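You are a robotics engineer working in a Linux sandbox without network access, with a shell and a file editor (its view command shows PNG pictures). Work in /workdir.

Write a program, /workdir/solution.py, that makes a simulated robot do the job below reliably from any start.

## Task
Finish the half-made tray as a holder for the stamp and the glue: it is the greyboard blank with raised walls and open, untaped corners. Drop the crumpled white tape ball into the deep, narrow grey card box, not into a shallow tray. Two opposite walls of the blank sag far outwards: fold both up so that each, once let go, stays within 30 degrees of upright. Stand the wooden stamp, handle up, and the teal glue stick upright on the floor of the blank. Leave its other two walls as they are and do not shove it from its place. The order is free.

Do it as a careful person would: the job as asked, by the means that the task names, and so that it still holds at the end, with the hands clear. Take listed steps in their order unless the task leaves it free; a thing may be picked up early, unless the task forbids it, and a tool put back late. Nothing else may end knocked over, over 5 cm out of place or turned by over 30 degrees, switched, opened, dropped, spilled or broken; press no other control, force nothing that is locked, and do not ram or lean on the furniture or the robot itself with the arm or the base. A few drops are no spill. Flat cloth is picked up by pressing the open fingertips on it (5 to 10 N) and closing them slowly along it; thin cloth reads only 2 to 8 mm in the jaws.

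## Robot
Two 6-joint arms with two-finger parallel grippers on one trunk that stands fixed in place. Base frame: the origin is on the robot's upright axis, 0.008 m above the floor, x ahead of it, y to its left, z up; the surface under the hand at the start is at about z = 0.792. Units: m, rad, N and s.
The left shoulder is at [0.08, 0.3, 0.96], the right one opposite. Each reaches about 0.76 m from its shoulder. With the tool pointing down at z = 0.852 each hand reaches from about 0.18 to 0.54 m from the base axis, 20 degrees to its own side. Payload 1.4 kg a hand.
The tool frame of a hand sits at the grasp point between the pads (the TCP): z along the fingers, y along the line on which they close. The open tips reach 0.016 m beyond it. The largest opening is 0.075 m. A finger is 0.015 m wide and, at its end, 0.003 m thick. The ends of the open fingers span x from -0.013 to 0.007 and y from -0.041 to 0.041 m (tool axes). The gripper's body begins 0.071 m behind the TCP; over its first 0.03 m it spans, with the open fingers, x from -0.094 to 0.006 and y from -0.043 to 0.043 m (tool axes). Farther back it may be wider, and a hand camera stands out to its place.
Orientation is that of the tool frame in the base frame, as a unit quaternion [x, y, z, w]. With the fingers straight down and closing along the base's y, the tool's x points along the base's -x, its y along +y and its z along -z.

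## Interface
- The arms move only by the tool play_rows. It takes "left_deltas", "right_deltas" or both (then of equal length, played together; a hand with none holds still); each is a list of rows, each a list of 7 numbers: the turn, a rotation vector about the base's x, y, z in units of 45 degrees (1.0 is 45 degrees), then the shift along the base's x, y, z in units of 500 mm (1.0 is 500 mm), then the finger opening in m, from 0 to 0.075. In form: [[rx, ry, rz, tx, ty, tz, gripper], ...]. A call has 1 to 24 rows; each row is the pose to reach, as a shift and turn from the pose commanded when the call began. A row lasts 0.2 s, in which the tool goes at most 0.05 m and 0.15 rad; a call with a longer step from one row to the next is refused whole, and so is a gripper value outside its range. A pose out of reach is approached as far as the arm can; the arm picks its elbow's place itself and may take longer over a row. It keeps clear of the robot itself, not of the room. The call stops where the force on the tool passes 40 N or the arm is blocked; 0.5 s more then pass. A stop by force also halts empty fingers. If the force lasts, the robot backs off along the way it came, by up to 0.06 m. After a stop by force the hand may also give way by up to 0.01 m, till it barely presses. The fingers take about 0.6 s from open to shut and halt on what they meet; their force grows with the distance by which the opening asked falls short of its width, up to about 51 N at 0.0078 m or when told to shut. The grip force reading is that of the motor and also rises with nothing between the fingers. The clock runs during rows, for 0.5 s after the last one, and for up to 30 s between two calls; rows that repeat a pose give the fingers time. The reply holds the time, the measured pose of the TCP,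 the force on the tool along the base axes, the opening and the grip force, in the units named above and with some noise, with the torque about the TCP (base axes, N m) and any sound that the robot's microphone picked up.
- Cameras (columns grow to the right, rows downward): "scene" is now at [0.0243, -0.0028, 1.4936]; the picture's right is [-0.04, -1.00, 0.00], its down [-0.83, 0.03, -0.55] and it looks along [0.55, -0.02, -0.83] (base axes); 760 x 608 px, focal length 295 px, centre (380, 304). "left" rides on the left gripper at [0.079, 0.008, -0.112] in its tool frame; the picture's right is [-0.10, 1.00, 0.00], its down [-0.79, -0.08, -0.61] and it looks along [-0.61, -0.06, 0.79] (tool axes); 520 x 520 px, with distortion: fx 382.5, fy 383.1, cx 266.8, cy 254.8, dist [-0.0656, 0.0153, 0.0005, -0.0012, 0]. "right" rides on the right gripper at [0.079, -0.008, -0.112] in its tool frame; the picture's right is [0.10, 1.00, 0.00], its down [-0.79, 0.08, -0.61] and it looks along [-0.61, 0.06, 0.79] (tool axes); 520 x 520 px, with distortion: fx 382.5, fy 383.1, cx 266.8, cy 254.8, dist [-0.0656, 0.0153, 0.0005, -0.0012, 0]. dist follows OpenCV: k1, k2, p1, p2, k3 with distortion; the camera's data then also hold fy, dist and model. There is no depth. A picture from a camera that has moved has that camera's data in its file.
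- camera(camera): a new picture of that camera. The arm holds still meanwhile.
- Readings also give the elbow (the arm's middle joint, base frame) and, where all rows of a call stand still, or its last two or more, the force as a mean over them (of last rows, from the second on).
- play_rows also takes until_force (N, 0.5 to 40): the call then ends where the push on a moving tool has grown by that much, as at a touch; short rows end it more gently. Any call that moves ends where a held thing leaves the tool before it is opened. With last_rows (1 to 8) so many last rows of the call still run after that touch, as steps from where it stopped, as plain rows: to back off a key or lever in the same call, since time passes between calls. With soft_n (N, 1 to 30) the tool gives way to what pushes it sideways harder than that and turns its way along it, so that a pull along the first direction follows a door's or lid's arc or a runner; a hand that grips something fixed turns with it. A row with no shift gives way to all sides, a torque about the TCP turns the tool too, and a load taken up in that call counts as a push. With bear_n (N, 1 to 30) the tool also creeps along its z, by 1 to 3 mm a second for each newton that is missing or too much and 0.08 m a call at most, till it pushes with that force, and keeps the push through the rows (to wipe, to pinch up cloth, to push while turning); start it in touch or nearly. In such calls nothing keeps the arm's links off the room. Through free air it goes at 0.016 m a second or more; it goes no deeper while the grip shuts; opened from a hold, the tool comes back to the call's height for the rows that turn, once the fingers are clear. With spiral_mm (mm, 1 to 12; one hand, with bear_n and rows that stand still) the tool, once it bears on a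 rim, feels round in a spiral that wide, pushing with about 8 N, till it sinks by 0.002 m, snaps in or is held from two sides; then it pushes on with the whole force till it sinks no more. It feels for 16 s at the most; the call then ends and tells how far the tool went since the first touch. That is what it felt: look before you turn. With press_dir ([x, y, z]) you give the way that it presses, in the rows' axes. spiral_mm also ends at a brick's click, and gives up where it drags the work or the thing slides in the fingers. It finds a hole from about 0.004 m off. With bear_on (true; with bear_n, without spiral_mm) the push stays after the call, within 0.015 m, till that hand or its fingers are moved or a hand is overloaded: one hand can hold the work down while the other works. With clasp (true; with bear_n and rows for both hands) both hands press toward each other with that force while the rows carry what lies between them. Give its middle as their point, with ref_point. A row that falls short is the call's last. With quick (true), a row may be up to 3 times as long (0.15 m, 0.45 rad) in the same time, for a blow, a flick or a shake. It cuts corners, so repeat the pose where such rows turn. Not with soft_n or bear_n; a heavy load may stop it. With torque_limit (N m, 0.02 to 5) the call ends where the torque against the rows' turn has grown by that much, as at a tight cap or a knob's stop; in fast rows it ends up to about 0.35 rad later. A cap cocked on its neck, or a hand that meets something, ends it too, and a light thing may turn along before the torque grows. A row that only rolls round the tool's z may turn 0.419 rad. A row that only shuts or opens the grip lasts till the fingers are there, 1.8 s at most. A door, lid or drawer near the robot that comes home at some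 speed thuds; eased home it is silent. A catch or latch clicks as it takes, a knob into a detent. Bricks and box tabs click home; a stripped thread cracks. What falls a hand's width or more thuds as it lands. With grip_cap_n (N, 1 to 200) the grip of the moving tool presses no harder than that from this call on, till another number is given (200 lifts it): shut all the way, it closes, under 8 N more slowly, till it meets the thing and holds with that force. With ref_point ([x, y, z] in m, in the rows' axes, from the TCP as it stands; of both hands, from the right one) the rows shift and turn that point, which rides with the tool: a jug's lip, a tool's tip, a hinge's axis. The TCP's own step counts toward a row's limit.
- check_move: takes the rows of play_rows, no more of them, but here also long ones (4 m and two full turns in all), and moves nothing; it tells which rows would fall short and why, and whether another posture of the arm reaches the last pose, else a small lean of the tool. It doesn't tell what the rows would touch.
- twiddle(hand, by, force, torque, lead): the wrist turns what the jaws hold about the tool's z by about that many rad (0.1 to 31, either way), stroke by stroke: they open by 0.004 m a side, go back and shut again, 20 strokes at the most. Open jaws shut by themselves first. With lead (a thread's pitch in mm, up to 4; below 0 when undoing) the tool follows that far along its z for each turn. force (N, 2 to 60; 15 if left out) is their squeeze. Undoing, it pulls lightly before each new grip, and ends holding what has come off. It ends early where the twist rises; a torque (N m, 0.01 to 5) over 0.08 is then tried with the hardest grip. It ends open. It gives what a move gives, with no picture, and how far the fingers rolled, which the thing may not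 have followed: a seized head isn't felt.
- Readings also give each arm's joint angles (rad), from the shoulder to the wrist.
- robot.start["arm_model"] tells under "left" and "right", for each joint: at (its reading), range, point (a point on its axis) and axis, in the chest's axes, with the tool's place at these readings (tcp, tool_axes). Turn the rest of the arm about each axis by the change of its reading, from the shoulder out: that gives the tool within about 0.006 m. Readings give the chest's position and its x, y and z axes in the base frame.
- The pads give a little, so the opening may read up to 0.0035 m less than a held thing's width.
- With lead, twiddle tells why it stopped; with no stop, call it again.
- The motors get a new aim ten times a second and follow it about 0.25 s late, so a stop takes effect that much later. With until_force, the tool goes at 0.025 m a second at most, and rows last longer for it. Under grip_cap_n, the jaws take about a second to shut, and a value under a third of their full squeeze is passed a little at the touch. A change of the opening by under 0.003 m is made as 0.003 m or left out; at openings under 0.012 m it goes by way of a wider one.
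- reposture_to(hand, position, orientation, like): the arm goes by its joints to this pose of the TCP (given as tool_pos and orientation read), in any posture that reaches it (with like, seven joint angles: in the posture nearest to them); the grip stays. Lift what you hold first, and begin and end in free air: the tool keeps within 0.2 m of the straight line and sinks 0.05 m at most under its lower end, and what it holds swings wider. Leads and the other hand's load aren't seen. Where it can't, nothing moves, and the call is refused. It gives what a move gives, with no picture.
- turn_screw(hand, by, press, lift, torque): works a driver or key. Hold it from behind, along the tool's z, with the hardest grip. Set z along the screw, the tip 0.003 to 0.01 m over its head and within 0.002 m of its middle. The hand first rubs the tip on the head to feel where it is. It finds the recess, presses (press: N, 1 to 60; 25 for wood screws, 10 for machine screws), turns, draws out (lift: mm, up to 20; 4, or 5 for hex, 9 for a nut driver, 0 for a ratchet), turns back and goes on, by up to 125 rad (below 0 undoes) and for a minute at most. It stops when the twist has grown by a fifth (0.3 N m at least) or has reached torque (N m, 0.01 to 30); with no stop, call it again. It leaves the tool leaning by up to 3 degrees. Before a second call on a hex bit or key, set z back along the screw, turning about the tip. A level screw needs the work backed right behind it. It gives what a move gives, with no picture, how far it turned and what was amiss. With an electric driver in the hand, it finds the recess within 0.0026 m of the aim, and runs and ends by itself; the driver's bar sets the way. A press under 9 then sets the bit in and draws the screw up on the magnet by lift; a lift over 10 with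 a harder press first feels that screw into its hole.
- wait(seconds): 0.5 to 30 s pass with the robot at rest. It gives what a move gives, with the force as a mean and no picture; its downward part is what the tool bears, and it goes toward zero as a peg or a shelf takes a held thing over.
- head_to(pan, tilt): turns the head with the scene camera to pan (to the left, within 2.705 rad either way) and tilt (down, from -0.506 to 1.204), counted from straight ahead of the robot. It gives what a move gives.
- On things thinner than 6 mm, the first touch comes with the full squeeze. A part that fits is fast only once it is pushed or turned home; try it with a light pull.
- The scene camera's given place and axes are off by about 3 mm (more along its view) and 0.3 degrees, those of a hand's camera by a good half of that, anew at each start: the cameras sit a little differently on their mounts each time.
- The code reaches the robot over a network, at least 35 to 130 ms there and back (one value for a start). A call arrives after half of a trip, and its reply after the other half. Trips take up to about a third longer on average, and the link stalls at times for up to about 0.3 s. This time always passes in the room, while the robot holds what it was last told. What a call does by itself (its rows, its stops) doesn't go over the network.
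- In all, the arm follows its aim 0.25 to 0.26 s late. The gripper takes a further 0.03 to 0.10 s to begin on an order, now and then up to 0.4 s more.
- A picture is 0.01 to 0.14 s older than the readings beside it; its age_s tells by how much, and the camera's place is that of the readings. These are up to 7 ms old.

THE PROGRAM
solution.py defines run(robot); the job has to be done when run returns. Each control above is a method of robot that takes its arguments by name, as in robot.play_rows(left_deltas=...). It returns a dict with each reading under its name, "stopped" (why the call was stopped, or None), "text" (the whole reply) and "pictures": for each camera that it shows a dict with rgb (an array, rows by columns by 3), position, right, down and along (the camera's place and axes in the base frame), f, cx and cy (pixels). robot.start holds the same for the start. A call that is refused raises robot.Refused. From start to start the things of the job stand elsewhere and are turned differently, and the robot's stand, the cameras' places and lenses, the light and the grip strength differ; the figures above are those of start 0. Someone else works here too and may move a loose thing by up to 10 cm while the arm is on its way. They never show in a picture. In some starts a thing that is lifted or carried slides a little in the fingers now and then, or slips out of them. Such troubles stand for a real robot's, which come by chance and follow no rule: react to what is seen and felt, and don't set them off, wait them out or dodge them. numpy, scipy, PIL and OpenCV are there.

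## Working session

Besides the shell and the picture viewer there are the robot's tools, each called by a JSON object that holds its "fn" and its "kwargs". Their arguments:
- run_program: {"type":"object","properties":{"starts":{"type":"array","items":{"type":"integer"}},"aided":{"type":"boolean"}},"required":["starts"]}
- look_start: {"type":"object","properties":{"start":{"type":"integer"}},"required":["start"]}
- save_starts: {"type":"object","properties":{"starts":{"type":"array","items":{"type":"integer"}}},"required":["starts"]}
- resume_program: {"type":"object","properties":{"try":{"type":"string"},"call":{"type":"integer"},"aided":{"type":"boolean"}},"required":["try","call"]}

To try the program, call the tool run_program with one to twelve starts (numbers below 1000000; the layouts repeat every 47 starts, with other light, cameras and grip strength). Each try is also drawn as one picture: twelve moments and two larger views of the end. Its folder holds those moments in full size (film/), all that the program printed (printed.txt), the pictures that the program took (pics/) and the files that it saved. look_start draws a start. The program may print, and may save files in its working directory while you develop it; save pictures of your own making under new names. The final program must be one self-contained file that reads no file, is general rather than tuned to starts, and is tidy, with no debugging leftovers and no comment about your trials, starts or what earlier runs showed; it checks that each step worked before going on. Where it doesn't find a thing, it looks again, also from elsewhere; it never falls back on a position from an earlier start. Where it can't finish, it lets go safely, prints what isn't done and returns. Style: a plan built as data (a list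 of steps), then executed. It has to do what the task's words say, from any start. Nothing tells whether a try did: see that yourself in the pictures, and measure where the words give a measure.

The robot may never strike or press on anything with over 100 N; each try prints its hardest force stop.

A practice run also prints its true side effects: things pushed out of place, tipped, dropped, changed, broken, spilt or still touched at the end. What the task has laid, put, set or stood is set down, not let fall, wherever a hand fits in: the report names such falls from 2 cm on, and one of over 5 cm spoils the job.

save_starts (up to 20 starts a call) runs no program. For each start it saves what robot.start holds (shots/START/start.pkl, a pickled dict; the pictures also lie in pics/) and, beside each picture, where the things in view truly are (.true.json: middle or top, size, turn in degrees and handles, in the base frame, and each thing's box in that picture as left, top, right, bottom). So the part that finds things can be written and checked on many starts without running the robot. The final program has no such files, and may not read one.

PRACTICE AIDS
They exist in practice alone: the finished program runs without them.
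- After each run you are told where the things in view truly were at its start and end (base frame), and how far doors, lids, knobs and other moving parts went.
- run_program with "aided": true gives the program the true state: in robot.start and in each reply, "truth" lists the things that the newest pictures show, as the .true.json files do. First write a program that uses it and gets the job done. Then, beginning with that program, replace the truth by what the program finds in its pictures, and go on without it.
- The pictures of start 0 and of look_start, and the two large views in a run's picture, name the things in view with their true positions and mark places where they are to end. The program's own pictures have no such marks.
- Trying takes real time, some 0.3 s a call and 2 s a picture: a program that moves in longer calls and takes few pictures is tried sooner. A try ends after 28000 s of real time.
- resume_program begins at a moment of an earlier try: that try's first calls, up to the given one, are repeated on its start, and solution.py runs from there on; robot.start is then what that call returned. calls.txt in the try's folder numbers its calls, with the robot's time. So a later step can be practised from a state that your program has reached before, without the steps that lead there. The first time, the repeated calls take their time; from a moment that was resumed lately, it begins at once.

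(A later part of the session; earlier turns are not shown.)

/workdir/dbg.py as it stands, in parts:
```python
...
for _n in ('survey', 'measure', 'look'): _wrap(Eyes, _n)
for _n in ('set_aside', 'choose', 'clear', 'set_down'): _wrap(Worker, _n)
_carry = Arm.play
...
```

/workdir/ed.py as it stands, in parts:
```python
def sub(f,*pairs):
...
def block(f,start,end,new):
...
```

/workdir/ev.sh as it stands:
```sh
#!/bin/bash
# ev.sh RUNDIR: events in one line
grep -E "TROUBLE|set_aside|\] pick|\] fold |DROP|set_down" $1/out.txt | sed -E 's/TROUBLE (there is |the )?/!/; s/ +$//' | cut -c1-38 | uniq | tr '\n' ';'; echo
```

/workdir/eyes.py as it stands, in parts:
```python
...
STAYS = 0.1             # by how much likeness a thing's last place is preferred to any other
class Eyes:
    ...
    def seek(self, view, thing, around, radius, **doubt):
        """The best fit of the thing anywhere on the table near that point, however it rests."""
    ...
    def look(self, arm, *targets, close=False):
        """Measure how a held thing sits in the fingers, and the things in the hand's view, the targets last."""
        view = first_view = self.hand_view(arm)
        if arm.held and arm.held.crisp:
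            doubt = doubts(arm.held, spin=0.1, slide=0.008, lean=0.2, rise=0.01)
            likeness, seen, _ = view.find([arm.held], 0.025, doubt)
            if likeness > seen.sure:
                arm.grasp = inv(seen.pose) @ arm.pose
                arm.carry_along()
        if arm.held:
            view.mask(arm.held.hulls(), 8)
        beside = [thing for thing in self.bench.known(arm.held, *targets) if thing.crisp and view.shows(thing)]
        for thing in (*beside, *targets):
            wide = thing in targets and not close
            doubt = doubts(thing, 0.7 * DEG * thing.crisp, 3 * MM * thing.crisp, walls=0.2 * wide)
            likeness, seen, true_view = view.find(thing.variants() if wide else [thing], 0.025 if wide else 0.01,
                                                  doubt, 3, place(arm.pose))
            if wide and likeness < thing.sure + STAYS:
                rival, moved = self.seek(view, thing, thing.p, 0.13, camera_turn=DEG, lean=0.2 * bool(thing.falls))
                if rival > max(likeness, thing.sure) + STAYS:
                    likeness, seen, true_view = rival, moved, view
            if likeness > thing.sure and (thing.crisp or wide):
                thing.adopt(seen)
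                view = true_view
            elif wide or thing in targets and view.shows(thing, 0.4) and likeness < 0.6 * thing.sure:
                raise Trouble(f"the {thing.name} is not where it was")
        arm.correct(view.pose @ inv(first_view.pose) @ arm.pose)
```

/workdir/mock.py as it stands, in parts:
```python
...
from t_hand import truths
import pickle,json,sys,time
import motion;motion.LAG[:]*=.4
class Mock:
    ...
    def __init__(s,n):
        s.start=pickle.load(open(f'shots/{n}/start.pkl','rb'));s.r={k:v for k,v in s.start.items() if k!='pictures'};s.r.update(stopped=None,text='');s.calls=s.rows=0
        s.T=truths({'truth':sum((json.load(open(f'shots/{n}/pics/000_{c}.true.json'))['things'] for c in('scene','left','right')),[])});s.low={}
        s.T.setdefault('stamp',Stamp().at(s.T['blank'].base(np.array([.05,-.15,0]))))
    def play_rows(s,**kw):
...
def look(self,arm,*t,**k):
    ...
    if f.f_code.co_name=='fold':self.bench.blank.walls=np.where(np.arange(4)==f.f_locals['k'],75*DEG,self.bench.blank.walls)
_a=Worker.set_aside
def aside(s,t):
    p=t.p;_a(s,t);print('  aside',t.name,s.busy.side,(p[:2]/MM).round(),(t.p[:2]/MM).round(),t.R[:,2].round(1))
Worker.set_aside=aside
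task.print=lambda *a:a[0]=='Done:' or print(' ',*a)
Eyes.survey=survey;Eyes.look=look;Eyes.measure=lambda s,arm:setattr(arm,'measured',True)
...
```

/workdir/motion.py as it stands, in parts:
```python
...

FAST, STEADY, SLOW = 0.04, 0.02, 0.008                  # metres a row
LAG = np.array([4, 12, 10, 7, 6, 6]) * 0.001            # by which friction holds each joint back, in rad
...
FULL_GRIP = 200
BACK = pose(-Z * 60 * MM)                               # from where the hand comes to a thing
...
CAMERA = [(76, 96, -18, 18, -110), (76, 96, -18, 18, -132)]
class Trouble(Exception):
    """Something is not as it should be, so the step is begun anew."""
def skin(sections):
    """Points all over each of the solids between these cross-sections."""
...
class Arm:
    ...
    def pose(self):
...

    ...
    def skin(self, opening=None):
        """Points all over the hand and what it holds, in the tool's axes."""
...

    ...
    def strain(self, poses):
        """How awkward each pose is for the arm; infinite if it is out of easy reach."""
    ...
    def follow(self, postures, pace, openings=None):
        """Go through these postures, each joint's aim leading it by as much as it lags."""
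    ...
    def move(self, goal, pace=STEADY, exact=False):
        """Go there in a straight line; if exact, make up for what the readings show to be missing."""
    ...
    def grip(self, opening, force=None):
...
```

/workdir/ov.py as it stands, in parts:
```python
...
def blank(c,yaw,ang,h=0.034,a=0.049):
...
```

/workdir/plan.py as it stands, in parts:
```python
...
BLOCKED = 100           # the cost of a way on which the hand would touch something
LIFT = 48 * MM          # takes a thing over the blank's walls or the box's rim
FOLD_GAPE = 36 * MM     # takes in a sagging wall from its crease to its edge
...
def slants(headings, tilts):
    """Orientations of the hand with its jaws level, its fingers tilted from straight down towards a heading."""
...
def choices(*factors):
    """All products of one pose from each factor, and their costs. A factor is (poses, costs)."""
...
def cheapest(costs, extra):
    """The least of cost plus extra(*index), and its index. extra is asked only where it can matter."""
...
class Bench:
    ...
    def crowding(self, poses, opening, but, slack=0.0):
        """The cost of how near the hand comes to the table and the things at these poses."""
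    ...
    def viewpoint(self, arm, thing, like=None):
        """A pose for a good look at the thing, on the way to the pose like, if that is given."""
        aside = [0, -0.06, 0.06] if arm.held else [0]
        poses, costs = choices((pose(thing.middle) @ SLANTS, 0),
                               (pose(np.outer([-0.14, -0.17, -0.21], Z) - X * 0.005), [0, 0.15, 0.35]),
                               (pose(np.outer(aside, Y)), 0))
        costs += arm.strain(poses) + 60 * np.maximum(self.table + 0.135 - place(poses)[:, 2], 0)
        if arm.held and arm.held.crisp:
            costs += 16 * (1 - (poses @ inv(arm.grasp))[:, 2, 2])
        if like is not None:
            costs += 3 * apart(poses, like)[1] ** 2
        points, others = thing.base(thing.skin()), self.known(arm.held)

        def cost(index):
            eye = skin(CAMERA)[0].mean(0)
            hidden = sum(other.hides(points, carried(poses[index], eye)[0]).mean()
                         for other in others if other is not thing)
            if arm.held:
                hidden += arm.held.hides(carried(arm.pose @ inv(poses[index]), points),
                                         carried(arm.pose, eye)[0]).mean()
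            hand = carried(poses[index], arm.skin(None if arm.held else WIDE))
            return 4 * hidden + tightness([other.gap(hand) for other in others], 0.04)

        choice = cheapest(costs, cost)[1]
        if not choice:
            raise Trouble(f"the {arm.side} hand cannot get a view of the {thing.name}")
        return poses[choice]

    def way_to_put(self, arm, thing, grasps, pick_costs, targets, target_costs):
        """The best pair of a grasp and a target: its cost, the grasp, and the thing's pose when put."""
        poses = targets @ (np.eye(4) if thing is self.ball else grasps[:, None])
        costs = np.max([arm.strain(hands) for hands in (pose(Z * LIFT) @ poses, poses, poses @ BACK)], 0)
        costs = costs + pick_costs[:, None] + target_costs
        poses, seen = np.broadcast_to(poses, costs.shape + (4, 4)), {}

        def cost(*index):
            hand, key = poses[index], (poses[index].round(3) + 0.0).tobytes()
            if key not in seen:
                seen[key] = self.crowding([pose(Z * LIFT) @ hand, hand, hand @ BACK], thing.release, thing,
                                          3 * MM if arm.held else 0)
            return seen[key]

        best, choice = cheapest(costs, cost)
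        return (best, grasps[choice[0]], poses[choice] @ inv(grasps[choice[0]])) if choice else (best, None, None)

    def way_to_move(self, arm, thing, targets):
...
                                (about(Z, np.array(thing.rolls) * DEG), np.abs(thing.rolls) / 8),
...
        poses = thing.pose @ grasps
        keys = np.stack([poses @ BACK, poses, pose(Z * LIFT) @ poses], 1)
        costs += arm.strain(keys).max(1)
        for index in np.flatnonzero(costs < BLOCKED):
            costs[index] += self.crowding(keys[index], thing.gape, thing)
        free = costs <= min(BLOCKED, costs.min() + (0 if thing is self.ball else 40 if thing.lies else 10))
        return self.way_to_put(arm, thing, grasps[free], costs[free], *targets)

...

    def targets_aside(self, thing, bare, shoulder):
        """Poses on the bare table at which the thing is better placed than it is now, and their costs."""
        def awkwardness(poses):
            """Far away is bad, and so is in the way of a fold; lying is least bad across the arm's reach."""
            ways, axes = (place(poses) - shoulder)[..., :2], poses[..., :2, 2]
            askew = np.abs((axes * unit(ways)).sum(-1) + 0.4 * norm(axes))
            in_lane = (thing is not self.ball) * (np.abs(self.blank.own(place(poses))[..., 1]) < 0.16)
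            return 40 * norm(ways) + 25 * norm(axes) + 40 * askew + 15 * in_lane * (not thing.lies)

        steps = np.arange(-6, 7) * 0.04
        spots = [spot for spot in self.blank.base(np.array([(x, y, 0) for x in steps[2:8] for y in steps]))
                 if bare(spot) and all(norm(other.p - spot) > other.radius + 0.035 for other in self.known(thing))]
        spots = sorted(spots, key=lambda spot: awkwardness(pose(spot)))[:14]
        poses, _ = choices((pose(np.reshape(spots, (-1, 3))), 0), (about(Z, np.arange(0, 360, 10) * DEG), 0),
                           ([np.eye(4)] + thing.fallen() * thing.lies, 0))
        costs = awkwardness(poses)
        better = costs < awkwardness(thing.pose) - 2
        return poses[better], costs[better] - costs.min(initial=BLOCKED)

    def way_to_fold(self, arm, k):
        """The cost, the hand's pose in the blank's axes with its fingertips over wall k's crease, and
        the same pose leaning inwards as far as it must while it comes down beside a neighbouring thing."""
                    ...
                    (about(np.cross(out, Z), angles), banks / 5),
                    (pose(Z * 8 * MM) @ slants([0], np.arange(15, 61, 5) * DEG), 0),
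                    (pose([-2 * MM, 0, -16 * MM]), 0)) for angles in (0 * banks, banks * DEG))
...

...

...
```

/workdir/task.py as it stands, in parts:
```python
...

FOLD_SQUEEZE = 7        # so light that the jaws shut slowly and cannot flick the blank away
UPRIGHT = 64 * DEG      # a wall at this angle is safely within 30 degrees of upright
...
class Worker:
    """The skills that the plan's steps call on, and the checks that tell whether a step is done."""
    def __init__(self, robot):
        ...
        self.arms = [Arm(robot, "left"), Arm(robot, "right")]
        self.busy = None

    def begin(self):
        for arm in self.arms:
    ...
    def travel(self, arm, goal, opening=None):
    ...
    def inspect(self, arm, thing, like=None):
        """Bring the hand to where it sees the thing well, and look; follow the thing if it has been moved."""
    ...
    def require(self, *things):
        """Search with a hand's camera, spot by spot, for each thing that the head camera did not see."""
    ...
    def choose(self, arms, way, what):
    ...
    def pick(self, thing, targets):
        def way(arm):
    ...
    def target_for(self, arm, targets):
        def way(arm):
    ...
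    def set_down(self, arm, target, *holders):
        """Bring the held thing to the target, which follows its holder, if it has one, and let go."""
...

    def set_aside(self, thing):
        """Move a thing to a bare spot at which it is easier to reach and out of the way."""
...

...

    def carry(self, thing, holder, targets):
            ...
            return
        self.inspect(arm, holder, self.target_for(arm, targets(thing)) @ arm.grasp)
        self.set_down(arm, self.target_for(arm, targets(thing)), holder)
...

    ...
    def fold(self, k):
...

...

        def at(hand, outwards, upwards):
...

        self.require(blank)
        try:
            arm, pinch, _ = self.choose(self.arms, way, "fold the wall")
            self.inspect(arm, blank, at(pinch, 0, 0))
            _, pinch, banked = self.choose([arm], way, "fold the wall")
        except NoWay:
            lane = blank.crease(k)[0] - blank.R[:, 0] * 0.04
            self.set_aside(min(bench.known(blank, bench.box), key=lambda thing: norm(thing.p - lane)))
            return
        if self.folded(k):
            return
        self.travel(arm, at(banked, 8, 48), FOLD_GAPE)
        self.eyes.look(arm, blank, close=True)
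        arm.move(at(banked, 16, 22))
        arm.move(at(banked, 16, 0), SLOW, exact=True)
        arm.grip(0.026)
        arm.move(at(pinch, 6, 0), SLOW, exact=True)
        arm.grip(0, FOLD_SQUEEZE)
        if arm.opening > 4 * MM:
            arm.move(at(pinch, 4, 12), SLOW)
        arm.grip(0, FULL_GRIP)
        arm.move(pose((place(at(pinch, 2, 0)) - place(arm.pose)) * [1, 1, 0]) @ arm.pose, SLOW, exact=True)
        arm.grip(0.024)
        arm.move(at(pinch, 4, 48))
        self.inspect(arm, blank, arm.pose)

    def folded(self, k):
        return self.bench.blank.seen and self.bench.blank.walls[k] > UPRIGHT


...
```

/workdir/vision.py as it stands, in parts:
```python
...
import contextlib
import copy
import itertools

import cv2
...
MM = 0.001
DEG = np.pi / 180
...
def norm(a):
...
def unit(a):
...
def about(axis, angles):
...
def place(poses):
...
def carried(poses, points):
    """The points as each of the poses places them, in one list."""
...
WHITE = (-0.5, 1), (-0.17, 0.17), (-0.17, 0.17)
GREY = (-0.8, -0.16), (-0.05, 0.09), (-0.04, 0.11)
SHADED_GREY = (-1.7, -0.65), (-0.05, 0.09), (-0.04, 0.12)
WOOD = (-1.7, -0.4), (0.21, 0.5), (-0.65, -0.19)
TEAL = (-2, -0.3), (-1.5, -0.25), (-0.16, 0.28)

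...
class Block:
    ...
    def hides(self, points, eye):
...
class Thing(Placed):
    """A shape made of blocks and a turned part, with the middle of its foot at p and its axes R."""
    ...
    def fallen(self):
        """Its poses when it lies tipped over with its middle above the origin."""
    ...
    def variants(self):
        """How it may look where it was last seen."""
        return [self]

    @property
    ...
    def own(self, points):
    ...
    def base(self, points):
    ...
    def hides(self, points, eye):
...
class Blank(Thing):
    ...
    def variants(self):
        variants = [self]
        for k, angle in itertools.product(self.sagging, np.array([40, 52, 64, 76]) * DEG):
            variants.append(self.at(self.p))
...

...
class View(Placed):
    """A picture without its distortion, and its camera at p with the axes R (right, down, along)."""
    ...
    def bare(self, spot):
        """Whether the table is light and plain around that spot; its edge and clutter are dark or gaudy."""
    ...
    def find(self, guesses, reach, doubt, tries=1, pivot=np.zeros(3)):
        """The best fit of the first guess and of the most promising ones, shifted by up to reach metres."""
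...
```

View /workdir/pics/m.png

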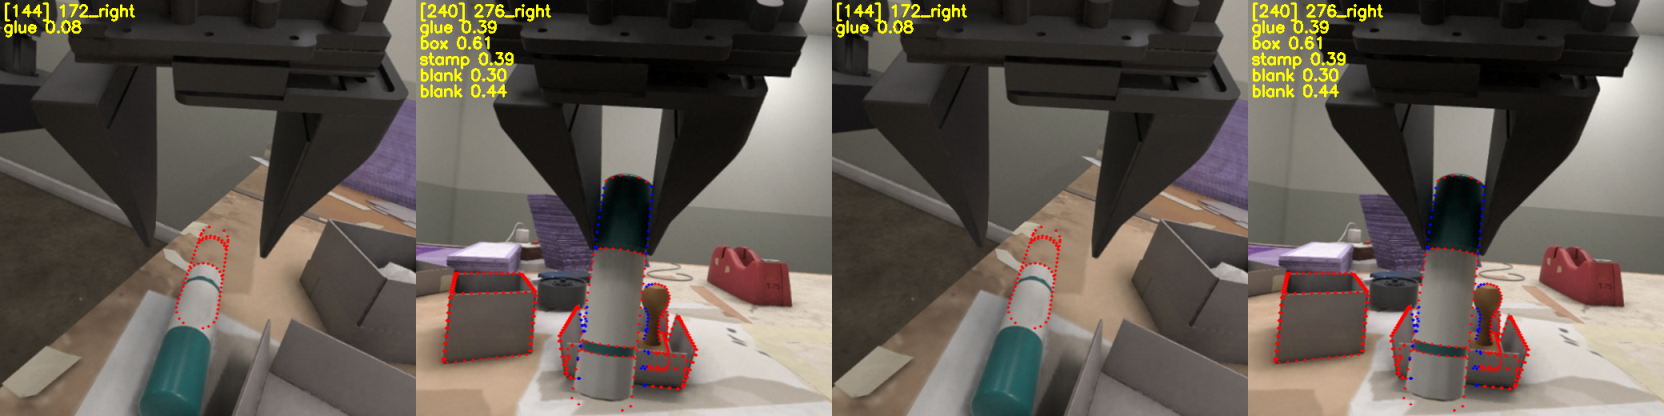

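```bash
cd /workdir && python3 - <<'E'
from ed import *
sub('vision.py','GREY = (-0.8, -0.16)','GREY = (-1.0, -0.16)','WOOD = (-1.7, -0.4)','WOOD = (-2.1, -0.4)','TEAL = (-2, -0.3)','TEAL = (-3, -0.3)',
'''        """How it may look where it was last seen."""
        return [self]
''','''        """How else it may look where it was last seen."""
        return []

    @contextlib.contextmanager
    def imagined(self, elsewhere):
        real, self.pose = self.pose, elsewhere
        try:
            yield
        finally:
            self.pose = real
''',"        variants = [self]\n","        variants = []\n")
block('eyes.py',"            likeness, seen, true_view = view.find(thing.variants()","            if likeness > thing.sure and (thing.crisp",'''            likeness, seen, true_view = view.find([thing], 0.025 if wide else 0.01, doubt, 1, place(arm.pose))
            if wide and thing.variants() and not arm.held:
                rival = view.find(thing.variants(), 0.025, doubt, 3, place(arm.pose))
                if rival[0] > likeness + STAYS / 3:
                    likeness, seen, true_view = rival
            if wide and likeness < thing.sure + STAYS:
                rival = self.seek(view, thing, thing.p, 0.13, camera_turn=DEG, lean=0.2 * bool(thing.falls))
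                if rival[0] > max(likeness + STAYS, Thing.sure):
                    likeness, seen, true_view = *rival, view
''')
sub('plan.py',"costs += 16 * (1 - (poses","costs += 8 * (1 - (poses",
"""        if arm.held and arm.held.crisp:
""","""        eyes = carried(poses, skin(CAMERA)[0].mean(0))
        costs += 8 * np.maximum(0.6 - unit(eyes - thing.middle)[:, 2], 0)
        if arm.held and arm.held.crisp:
""")
block('plan.py',"            eye = skin(CAMERA)[0].mean(0)","            hand = carried(poses[index], arm.skin",'''            hidden = sum(other.hides(points, eyes[index]).mean() for other in others if other is not thing)
            if arm.held:
                with arm.held.imagined(poses[index] @ inv(arm.grasp)):
                    hidden += arm.held.hides(points, eyes[index]).mean()
''')
sub('plan.py',"return 4 * hidden","return 6 * hidden")
block('plan.py',"    def way_to_put","    def way_to_move",'''    def way_to_put(self, arm, thing, grasps, pick_costs, targets, target_costs, onward=None):
        """The best pair of a grasp and a target: its cost, the grasp, and the thing's pose when put.

        onward gives, by a target's number, the cost of what is to follow.
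        """
        poses = targets @ grasps[:, None]
        if thing is self.ball and not onward:
            poses = np.broadcast_to(targets, poses.shape)
        costs = np.max([arm.strain(hands) for hands in (pose(Z * LIFT) @ poses, poses, poses @ BACK)], 0)
        known = {}

        def cost(*index):
            hand, key = poses[index], (poses[index].round(3) + 0.0).tobytes()
            if key not in known:
                known[key] = self.crowding([pose(Z * LIFT) @ hand, hand, hand @ BACK], thing.release, thing,
                                           3 * MM if arm.held else 0)
            return known[key] + (onward(index[1]) if onward and known[key] < BLOCKED else 0)

        best, choice = cheapest(costs + pick_costs[:, None] + target_costs, cost)
        return (best, grasps[choice[0]], poses[choice] @ inv(grasps[choice[0]])) if choice else (best, None, None)

''')
block('plan.py',"    def targets_aside","    def way_to_fold",'''    def targets_aside(self, thing, bare):
        """Poses on the bare table, best nearby and clear of the blank's walls, and their costs."""
        steps = np.arange(-6, 7) * 0.04
        spots = np.reshape([spot for spot in self.blank.base(np.array([(x, y, 0) for x in steps[2:8] for y in steps]))
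                            if bare(spot) and all(norm(other.p - spot) > other.radius + 0.03
                                                  for other in self.known(thing))], (-1, 3))
        costs = 20 * norm(spots - thing.p) + 6 * (np.abs(self.blank.own(spots)[:, 1]) < 0.15)
        return choices((pose(spots), costs), (about(Z, np.arange(0, 360, 15) * DEG), 0),
                       ([np.eye(4)] + thing.fallen() * thing.lies, 0))

''')
sub('plan.py',"(0 if thing is self.ball else 40 if thing.lies else 10)","(1 if thing is self.ball else 40 if thing.lies else 10)")
sub('vision.py',"import copy\n","import copy\nimport functools\n")
block('task.py',"    def set_aside","        self.inspect(arm, holder,",'''    def make_way(self, way, subject):
        """Set the subject of a step, or a thing that is in its way, on a bare spot such that there is a way."""
        def cost_with(thing, elsewhere):
            with thing.imagined(elsewhere):
                return min(way(arm)[0] for arm in self.arms)

        bench = self.bench
        for thing in sorted(bench.known(bench.blank, bench.box), key=lambda thing: norm(thing.p - subject.p)):
            if thing is subject or cost_with(thing, pose(-Z) @ thing.pose) < BLOCKED:
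                poses, costs = bench.targets_aside(thing, self.eyes.head.bare)
                targets = poses, costs, functools.cache(lambda n: 1.2 * max(cost_with(thing, poses[n]) - 15, 0))
                with contextlib.suppress(NoWay):
                    arm = self.pick(thing, lambda _: targets)
                    break
        else:
            raise Trouble(f"nothing can be moved to make way at the {subject.name}")
        self.set_down(arm, self.target_for(arm, targets))

    def carry(self, thing, holder, targets):
        try:
            arm = self.pick(thing, targets)
        except NoWay:
            self.make_way(lambda arm: self.bench.way_to_move(arm, thing, targets(thing)), thing)
            return
''')
block('task.py',"        self.require(blank)\n        try:","    def folded",'''        self.require(blank)
        self.inspect(min(self.arms, key=lambda arm: way(arm)[0] + norm(blank.p - arm.linkage.origin)),
                     blank, blank.pose @ slants([0], [30 * DEG])[0])
        if self.folded(k):
            return
        try:
            arm, pinch, banked = self.choose([self.busy], way, "fold the wall")
        except NoWay:
            if min(way(arm)[0] for arm in self.arms) >= BLOCKED:
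                self.make_way(way, blank)
            return
        self.travel(arm, at(banked, 8, 48), FOLD_GAPE)
        self.eyes.look(arm, blank, close=True)
        strayed = blank.p - self.homes.setdefault(k, blank.p)
        arm.move(at(banked, 16, 24))
        arm.move(at(banked, 16, 0), SLOW, exact=True)
        arm.grip(0.026)
        arm.move(at(pinch, 8, 0), SLOW, exact=True)
        arm.grip(0, FOLD_SQUEEZE)
        if arm.opening > 4 * MM:
            arm.move(at(pinch, 6, 10), CREEP)
        arm.grip(0, FULL_GRIP)
        back_home = place(at(pinch, 2, 0)) - place(arm.pose) - strayed * (norm(strayed) < 0.04)
        arm.move(pose(back_home * [1, 1, 0]) @ arm.pose, SLOW, exact=True)
        arm.grip(0.024)
        arm.move(pose(Z * 38 * MM) @ arm.pose)
        self.inspect(arm, blank, arm.pose)

''')
sub('task.py',"        self.busy = None\n","        self.busy = None\n        self.homes = {}         # where the blank stood when work on each wall began\n",
"FOLD_SQUEEZE = 7        # so light that the jaws shut slowly and cannot flick the blank away","FOLD_SQUEEZE = 14       # too light to flick the blank away")
sub('motion.py',"FAST, STEADY, SLOW = 0.04, 0.02, 0.008                  #","FAST, STEADY, SLOW, CREEP = 0.04, 0.02, 0.008, 0.003    #")
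sub('plan.py',"(pose(Z * 8 * MM) @ slants([0]","(pose(Z * 6 * MM) @ slants([0]")
sub('mock.py',"""_a=Worker.set_aside
def aside(s,t):
    p=t.p;_a(s,t);print('  aside',t.name,s.busy.side,(p[:2]/MM).round(),(t.p[:2]/MM).round(),t.R[:,2].round(1))
Worker.set_aside=aside
""","""_a=Worker.make_way
def aside(s,way,sub):
    P=[t.p for t in s.bench.things];t0=time.time();_a(s,way,sub)
    for t,p in zip(s.bench.things,P):
        if norm(t.p-p)>.001:print('  aside',t.name,s.busy.side,(p[:2]/MM).round(),(t.p[:2]/MM).round(),t.R[:,2].round(1),round(time.time()-t0),'s')
Worker.make_way=aside
View.bare=lambda s,spot:-.085<s.blank.own(spot)[0]<.05
""","        s.T.setdefault(","        View.blank=s.T['blank']\n        for t in s.T.values():t.p=t.p+X*float(os.environ.get('DX',0))\n        s.T.setdefault(","import pickle,json,sys,time","import pickle,json,sys,time,os")
sub('dbg.py',"'set_aside'","'make_way'")
sub('ev.sh',"set_aside","make_way")
E
export OMP_NUM_THREADS=1; (DX=.006 timeout 500 python3 mock.py 46 9 17 39 21 3 31 14) > a.txt 2>&1 & timeout 560 python3 t_lie.py glue 0 9 46 > b.txt 2>&1; wait; cat a.txt b.txt | cut -c1-200
```

```text
0 glue 0 [0.6 0.3]  2 2 2 2 1 2 2 2 41
9 glue 0 [0.6 0.1]  2 2 2 2 1 1 1 1 39
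46 glue 0 [0.6 0.1]  2 2 2 2 1 2 2 1 150
```

```bash
cd /workdir && wc -l vision.py motion.py plan.py eyes.py task.py dbg.py && cat plan.py
```

```text
  578 vision.py
  217 motion.py
  203 plan.py
  116 eyes.py
  275 task.py
   67 dbg.py
 1456 total
from motion import *


# ------------------------------------------------------------------ finding ways

TABLE = 0.80            # the table's rough height, until a hand's camera has measured it
BLOCKED = 100           # the cost of a way on which the hand would touch something
LIFT = 48 * MM          # takes a thing over the blank's walls or the box's rim
FOLD_GAPE = 36 * MM     # takes in a sagging wall from its crease to its edge
DOWN = about(Y, np.pi)


def slants(headings, tilts):
    """Orientations of the hand with its jaws level, its fingers tilted from straight down towards a heading."""
    return (about(Z, headings)[:, None] @ about(Y, -np.asarray(tilts)) @ DOWN).reshape(-1, 4, 4)


SLANTS = slants(np.arange(0, 360, 10) * DEG, np.arange(0, 91, 5) * DEG)
ALL_SLANTS = slants(np.arange(0, 360, 10) * DEG, np.arange(-150, 151, 10) * DEG)


def choices(*factors):
    """All products of one pose from each factor, and their costs. A factor is (poses, costs)."""
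    poses, costs = np.eye(4)[None], np.zeros(1)
    for options, prices in factors:
        options = np.reshape(options, (-1, 4, 4))
        poses = (poses[:, None] @ options).reshape(-1, 4, 4)
        costs = np.add.outer(costs, np.broadcast_to(prices, len(options))).ravel()
    return poses, costs


def tightness(gaps, ample=0.03):
    gaps = np.array(gaps)
    lack = np.maximum(1 - gaps / ample, 0)
    return (3 * lack ** 2 + 14 * lack ** 10 + BLOCKED * (gaps < 2 * MM)).sum()


def cheapest(costs, extra):
    """The least of cost plus extra(*index), and its index. extra is asked only where it can matter."""
    best, choice = BLOCKED, None
    for index in zip(*np.unravel_index(np.argsort(costs, axis=None), costs.shape)):
        if costs[index] >= best:
            break
        total = costs[index] + extra(*index)
        if total < best:
            best, choice = total, index
    return best, choice


class Bench:
    """What is known of the table and the things on it, and how a hand can move among them."""

    def __init__(self):
        self.table = TABLE
        self.things = self.blank, self.box, self.stamp, self.glue, self.ball = (
            Blank(), Box(), Stamp(), Glue(), Ball())

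    def known(self, *but):
        return [thing for thing in self.things if thing.p is not None and thing not in but]

    def crowding(self, poses, opening, but, slack=0.0):
        """The cost of how near the hand comes to the table and the things at these poses."""
        tips, body = carried(poses, fingers(opening)), carried(poses, BODY_SKIN)
        gaps = [min(thing.gap(tips), thing.gap(body) - 6 * MM) for thing in self.known(but)]
        return (tightness(np.r_[gaps, body[:, 2].min() - self.table - 6 * MM] + slack)
                + tightness([tips[:, 2].min() - self.table + 3 * MM + slack], 8 * MM))

    def route(self, arm, goal):
        """Postures from where the arm is to the goal, raised as far as the things between ask for."""
        ends, things = np.array([arm.joints, goal]), self.known(arm.held)
        routes, rises = [], np.array([0, 0.04, 0.08, 0.13, 0.2, 0.3])
        for rise in rises:
            raised = np.minimum(ends + [0, -rise, 0, rise, 0, 0], arm.linkage.high - 0.05)
            routes.append(np.array([ends[0], *between(raised, [0.02, 0.98]), ends[1]]))

        def cost(index):
            poses = arm.pose_at(between(routes[index], np.r_[0.3, 0.6, np.linspace(1, 2, 20), 2.4, 2.7]))
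            points = carried(poses, arm.skin())
            afar = np.min([norm((points - thing.p)[:, :2]) for thing in things] or [1], 0)
            clutter = self.table + np.interp(afar, [0.2, 0.3], [0.02, 0.11])
            gaps = np.min([points[:, 2] - clutter] + [thing.gaps(points) for thing in things], 0)
            gaps = gaps.reshape(len(poses), -1).min(1)
            return sum(np.maximum(1 - gaps / 0.035, 0) ** 2 + 10 * np.maximum(1 - gaps / 0.012, 0))

        choice = cheapest(2 * rises, cost)[1]
        return routes[choice[0] if choice else -1][1:]

    def viewpoint(self, arm, thing, like=None):
        """A pose for a good look at the thing, on the way to the pose like, if that is given."""
        aside = [0, -0.06, 0.06] if arm.held else [0]
        poses, costs = choices((pose(thing.middle) @ SLANTS, 0),
                               (pose(np.outer([-0.14, -0.17, -0.21], Z) - X * 0.005), [0, 0.15, 0.35]),
                               (pose(np.outer(aside, Y)), 0))
        costs += arm.strain(poses) + 60 * np.maximum(self.table + 0.135 - place(poses)[:, 2], 0)
        eyes = carried(poses, skin(CAMERA)[0].mean(0))
        costs += 8 * np.maximum(0.6 - unit(eyes - thing.middle)[:, 2], 0)
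        if arm.held and arm.held.crisp:
            costs += 8 * (1 - (poses @ inv(arm.grasp))[:, 2, 2])
        if like is not None:
            costs += 3 * apart(poses, like)[1] ** 2
        points, others = thing.base(thing.skin()), self.known(arm.held)

        def cost(index):
            hidden = sum(other.hides(points, eyes[index]).mean() for other in others if other is not thing)
            if arm.held:
                with arm.held.imagined(poses[index] @ inv(arm.grasp)):
                    hidden += arm.held.hides(points, eyes[index]).mean()
            hand = carried(poses[index], arm.skin(None if arm.held else WIDE))
            return 6 * hidden + tightness([other.gap(hand) for other in others], 0.04)

        choice = cheapest(costs, cost)[1]
        if not choice:
            raise Trouble(f"the {arm.side} hand cannot get a view of the {thing.name}")
        return poses[choice]

    def way_to_put(self, arm, thing, grasps, pick_costs, targets, target_costs, onward=None):
        """The best pair of a grasp and a target: its cost, the grasp, and the thing's pose when put.

        onward gives, by a target's number, the cost of what is to follow.
        """
        poses = targets @ grasps[:, None]
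        if thing is self.ball and not onward:
            poses = np.broadcast_to(targets, poses.shape)
        costs = np.max([arm.strain(hands) for hands in (pose(Z * LIFT) @ poses, poses, poses @ BACK)], 0)
        known = {}

        def cost(*index):
            hand, key = poses[index], (poses[index].round(3) + 0.0).tobytes()
            if key not in known:
                known[key] = self.crowding([pose(Z * LIFT) @ hand, hand, hand @ BACK], thing.release, thing,
                                           3 * MM if arm.held else 0)
            return known[key] + (onward(index[1]) if onward and known[key] < BLOCKED else 0)

        best, choice = cheapest(costs + pick_costs[:, None] + target_costs, cost)
        return (best, grasps[choice[0]], poses[choice] @ inv(grasps[choice[0]])) if choice else (best, None, None)

    def way_to_move(self, arm, thing, targets):
        grasps, costs = choices((pose(Z * thing.hold) @ (ALL_SLANTS if thing.lies else SLANTS), 0),
                                (about(Z, np.array(thing.rolls) * DEG), np.abs(thing.rolls) / 8),
                                (pose(np.outer([0, -(12 if thing.lies else 7) * MM], Z)), [0, 2]))
        poses = thing.pose @ grasps
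        keys = np.stack([poses @ BACK, poses, pose(Z * LIFT) @ poses], 1)
        costs += arm.strain(keys).max(1)
        for index in np.flatnonzero(costs < BLOCKED):
            costs[index] += self.crowding(keys[index], thing.gape, thing)
        free = costs <= min(BLOCKED, costs.min() + (1 if thing is self.ball else 40 if thing.lies else 10))
        return self.way_to_put(arm, thing, grasps[free], costs[free], *targets)

    def targets_in_box(self, ball):
        """Poses of the hand at which the ball hangs in or over the box's mouth, and their costs."""
        heights = np.array([8, 18, 30, 45, 55])
        return choices((self.box.pose @ pose(np.outer([0, -10 * MM, 10 * MM], X)), [0, 1, 1]),
                       (pose(np.outer(self.box.height + heights * MM, Z)), heights / 6),
                       (SLANTS, 0), (about(Z, [0, -0.7, 0.7]), [0, 1, 1]))

    def targets_in_blank(self, thing):
        """Poses at which the thing stands on the blank's floor, best in its own half, and their costs."""
        blank, points = self.blank, thing.skin()
        half = np.sign(sum((thing.p - other.p) @ blank.R[:, 1] for other in self.known(blank, self.box, self.ball)))
        poses, costs = choices((blank.pose @ pose(np.outer([-22 * MM, 0, 22 * MM], X) + Z * blank.card), 0),
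                               (pose(np.outer([24, 18, 12, -24], Y) * MM * half), [0, 0.7, 1.5, 8]),
                               (about(Z, np.arange(0, 360, 10) * DEG), 0))
        for index, target in enumerate(poses):
            stood = carried(target, points)
            inside = blank.half - np.abs(blank.own(stood)[:, :2]).max()
            costs[index] += 2 * tightness([inside] + [other.gap(stood) for other in self.known(thing, blank)],
                                          16 * MM)
        return poses[costs < BLOCKED], costs[costs < BLOCKED]

    def targets_aside(self, thing, bare):
        """Poses on the bare table, best nearby and clear of the blank's walls, and their costs."""
        steps = np.arange(-6, 7) * 0.04
        spots = np.reshape([spot for spot in self.blank.base(np.array([(x, y, 0) for x in steps[2:8] for y in steps]))
                            if bare(spot) and all(norm(other.p - spot) > other.radius + 0.03
                                                  for other in self.known(thing))], (-1, 3))
        costs = 20 * norm(spots - thing.p) + 6 * (np.abs(self.blank.own(spots)[:, 1]) < 0.15)
        return choices((pose(spots), costs), (about(Z, np.arange(0, 360, 15) * DEG), 0),
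                       ([np.eye(4)] + thing.fallen() * thing.lies, 0))

    def way_to_fold(self, arm, k):
        """The cost, the hand's pose in the blank's axes with its fingertips over wall k's crease, and
        the same pose leaning inwards as far as it must while it comes down beside a neighbouring thing."""
        blank, out = self.blank, circle(k * np.pi / 2)
        spots, banks = np.array([-36, -20, -5, 10, 24, 36]), np.array([0, 8, 16])
        (pinches, _), (banked, costs) = (
            choices((pose(out * blank.half + np.outer(spots * MM, X)), np.abs(spots - 5) / 40),
                    (about(np.cross(out, Z), angles), banks / 5),
                    (pose(Z * 6 * MM) @ slants([0], np.arange(15, 61, 5) * DEG), 0),
                    (pose([-2 * MM, 0, -16 * MM]), 0)) for angles in (0 * banks, banks * DEG))
        coming = blank.pose @ pose([out * 8 * MM + Z * LIFT, out * 8 * MM, out * 16 * MM]) @ banked[:, None]
        folding = blank.pose @ pose([out * 4 * MM, Z * 12 * MM, Z * LIFT]) @ pinches[:, None]
        costs += arm.strain(np.hstack([coming, folding])).max(1)
        neighbours = [blank.blocks[(k + side) % 4] for side in (-1, 1)]

        def cost(index):
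            tips = carried([pinches[index], banked[index]], fingers(10 * MM))
            return (tightness([wall.distance(tips).min() for wall in neighbours], 15 * MM)
                    + min(self.crowding(coming[index, 2], FOLD_GAPE, blank), 20)
                    + max(self.crowding(coming[index, :2], FOLD_GAPE, blank),
                          self.crowding(folding[index], 22 * MM, blank)))

        best, choice = cheapest(costs, cost)
        return best, choice and pinches[choice], choice and banked[choice]
```

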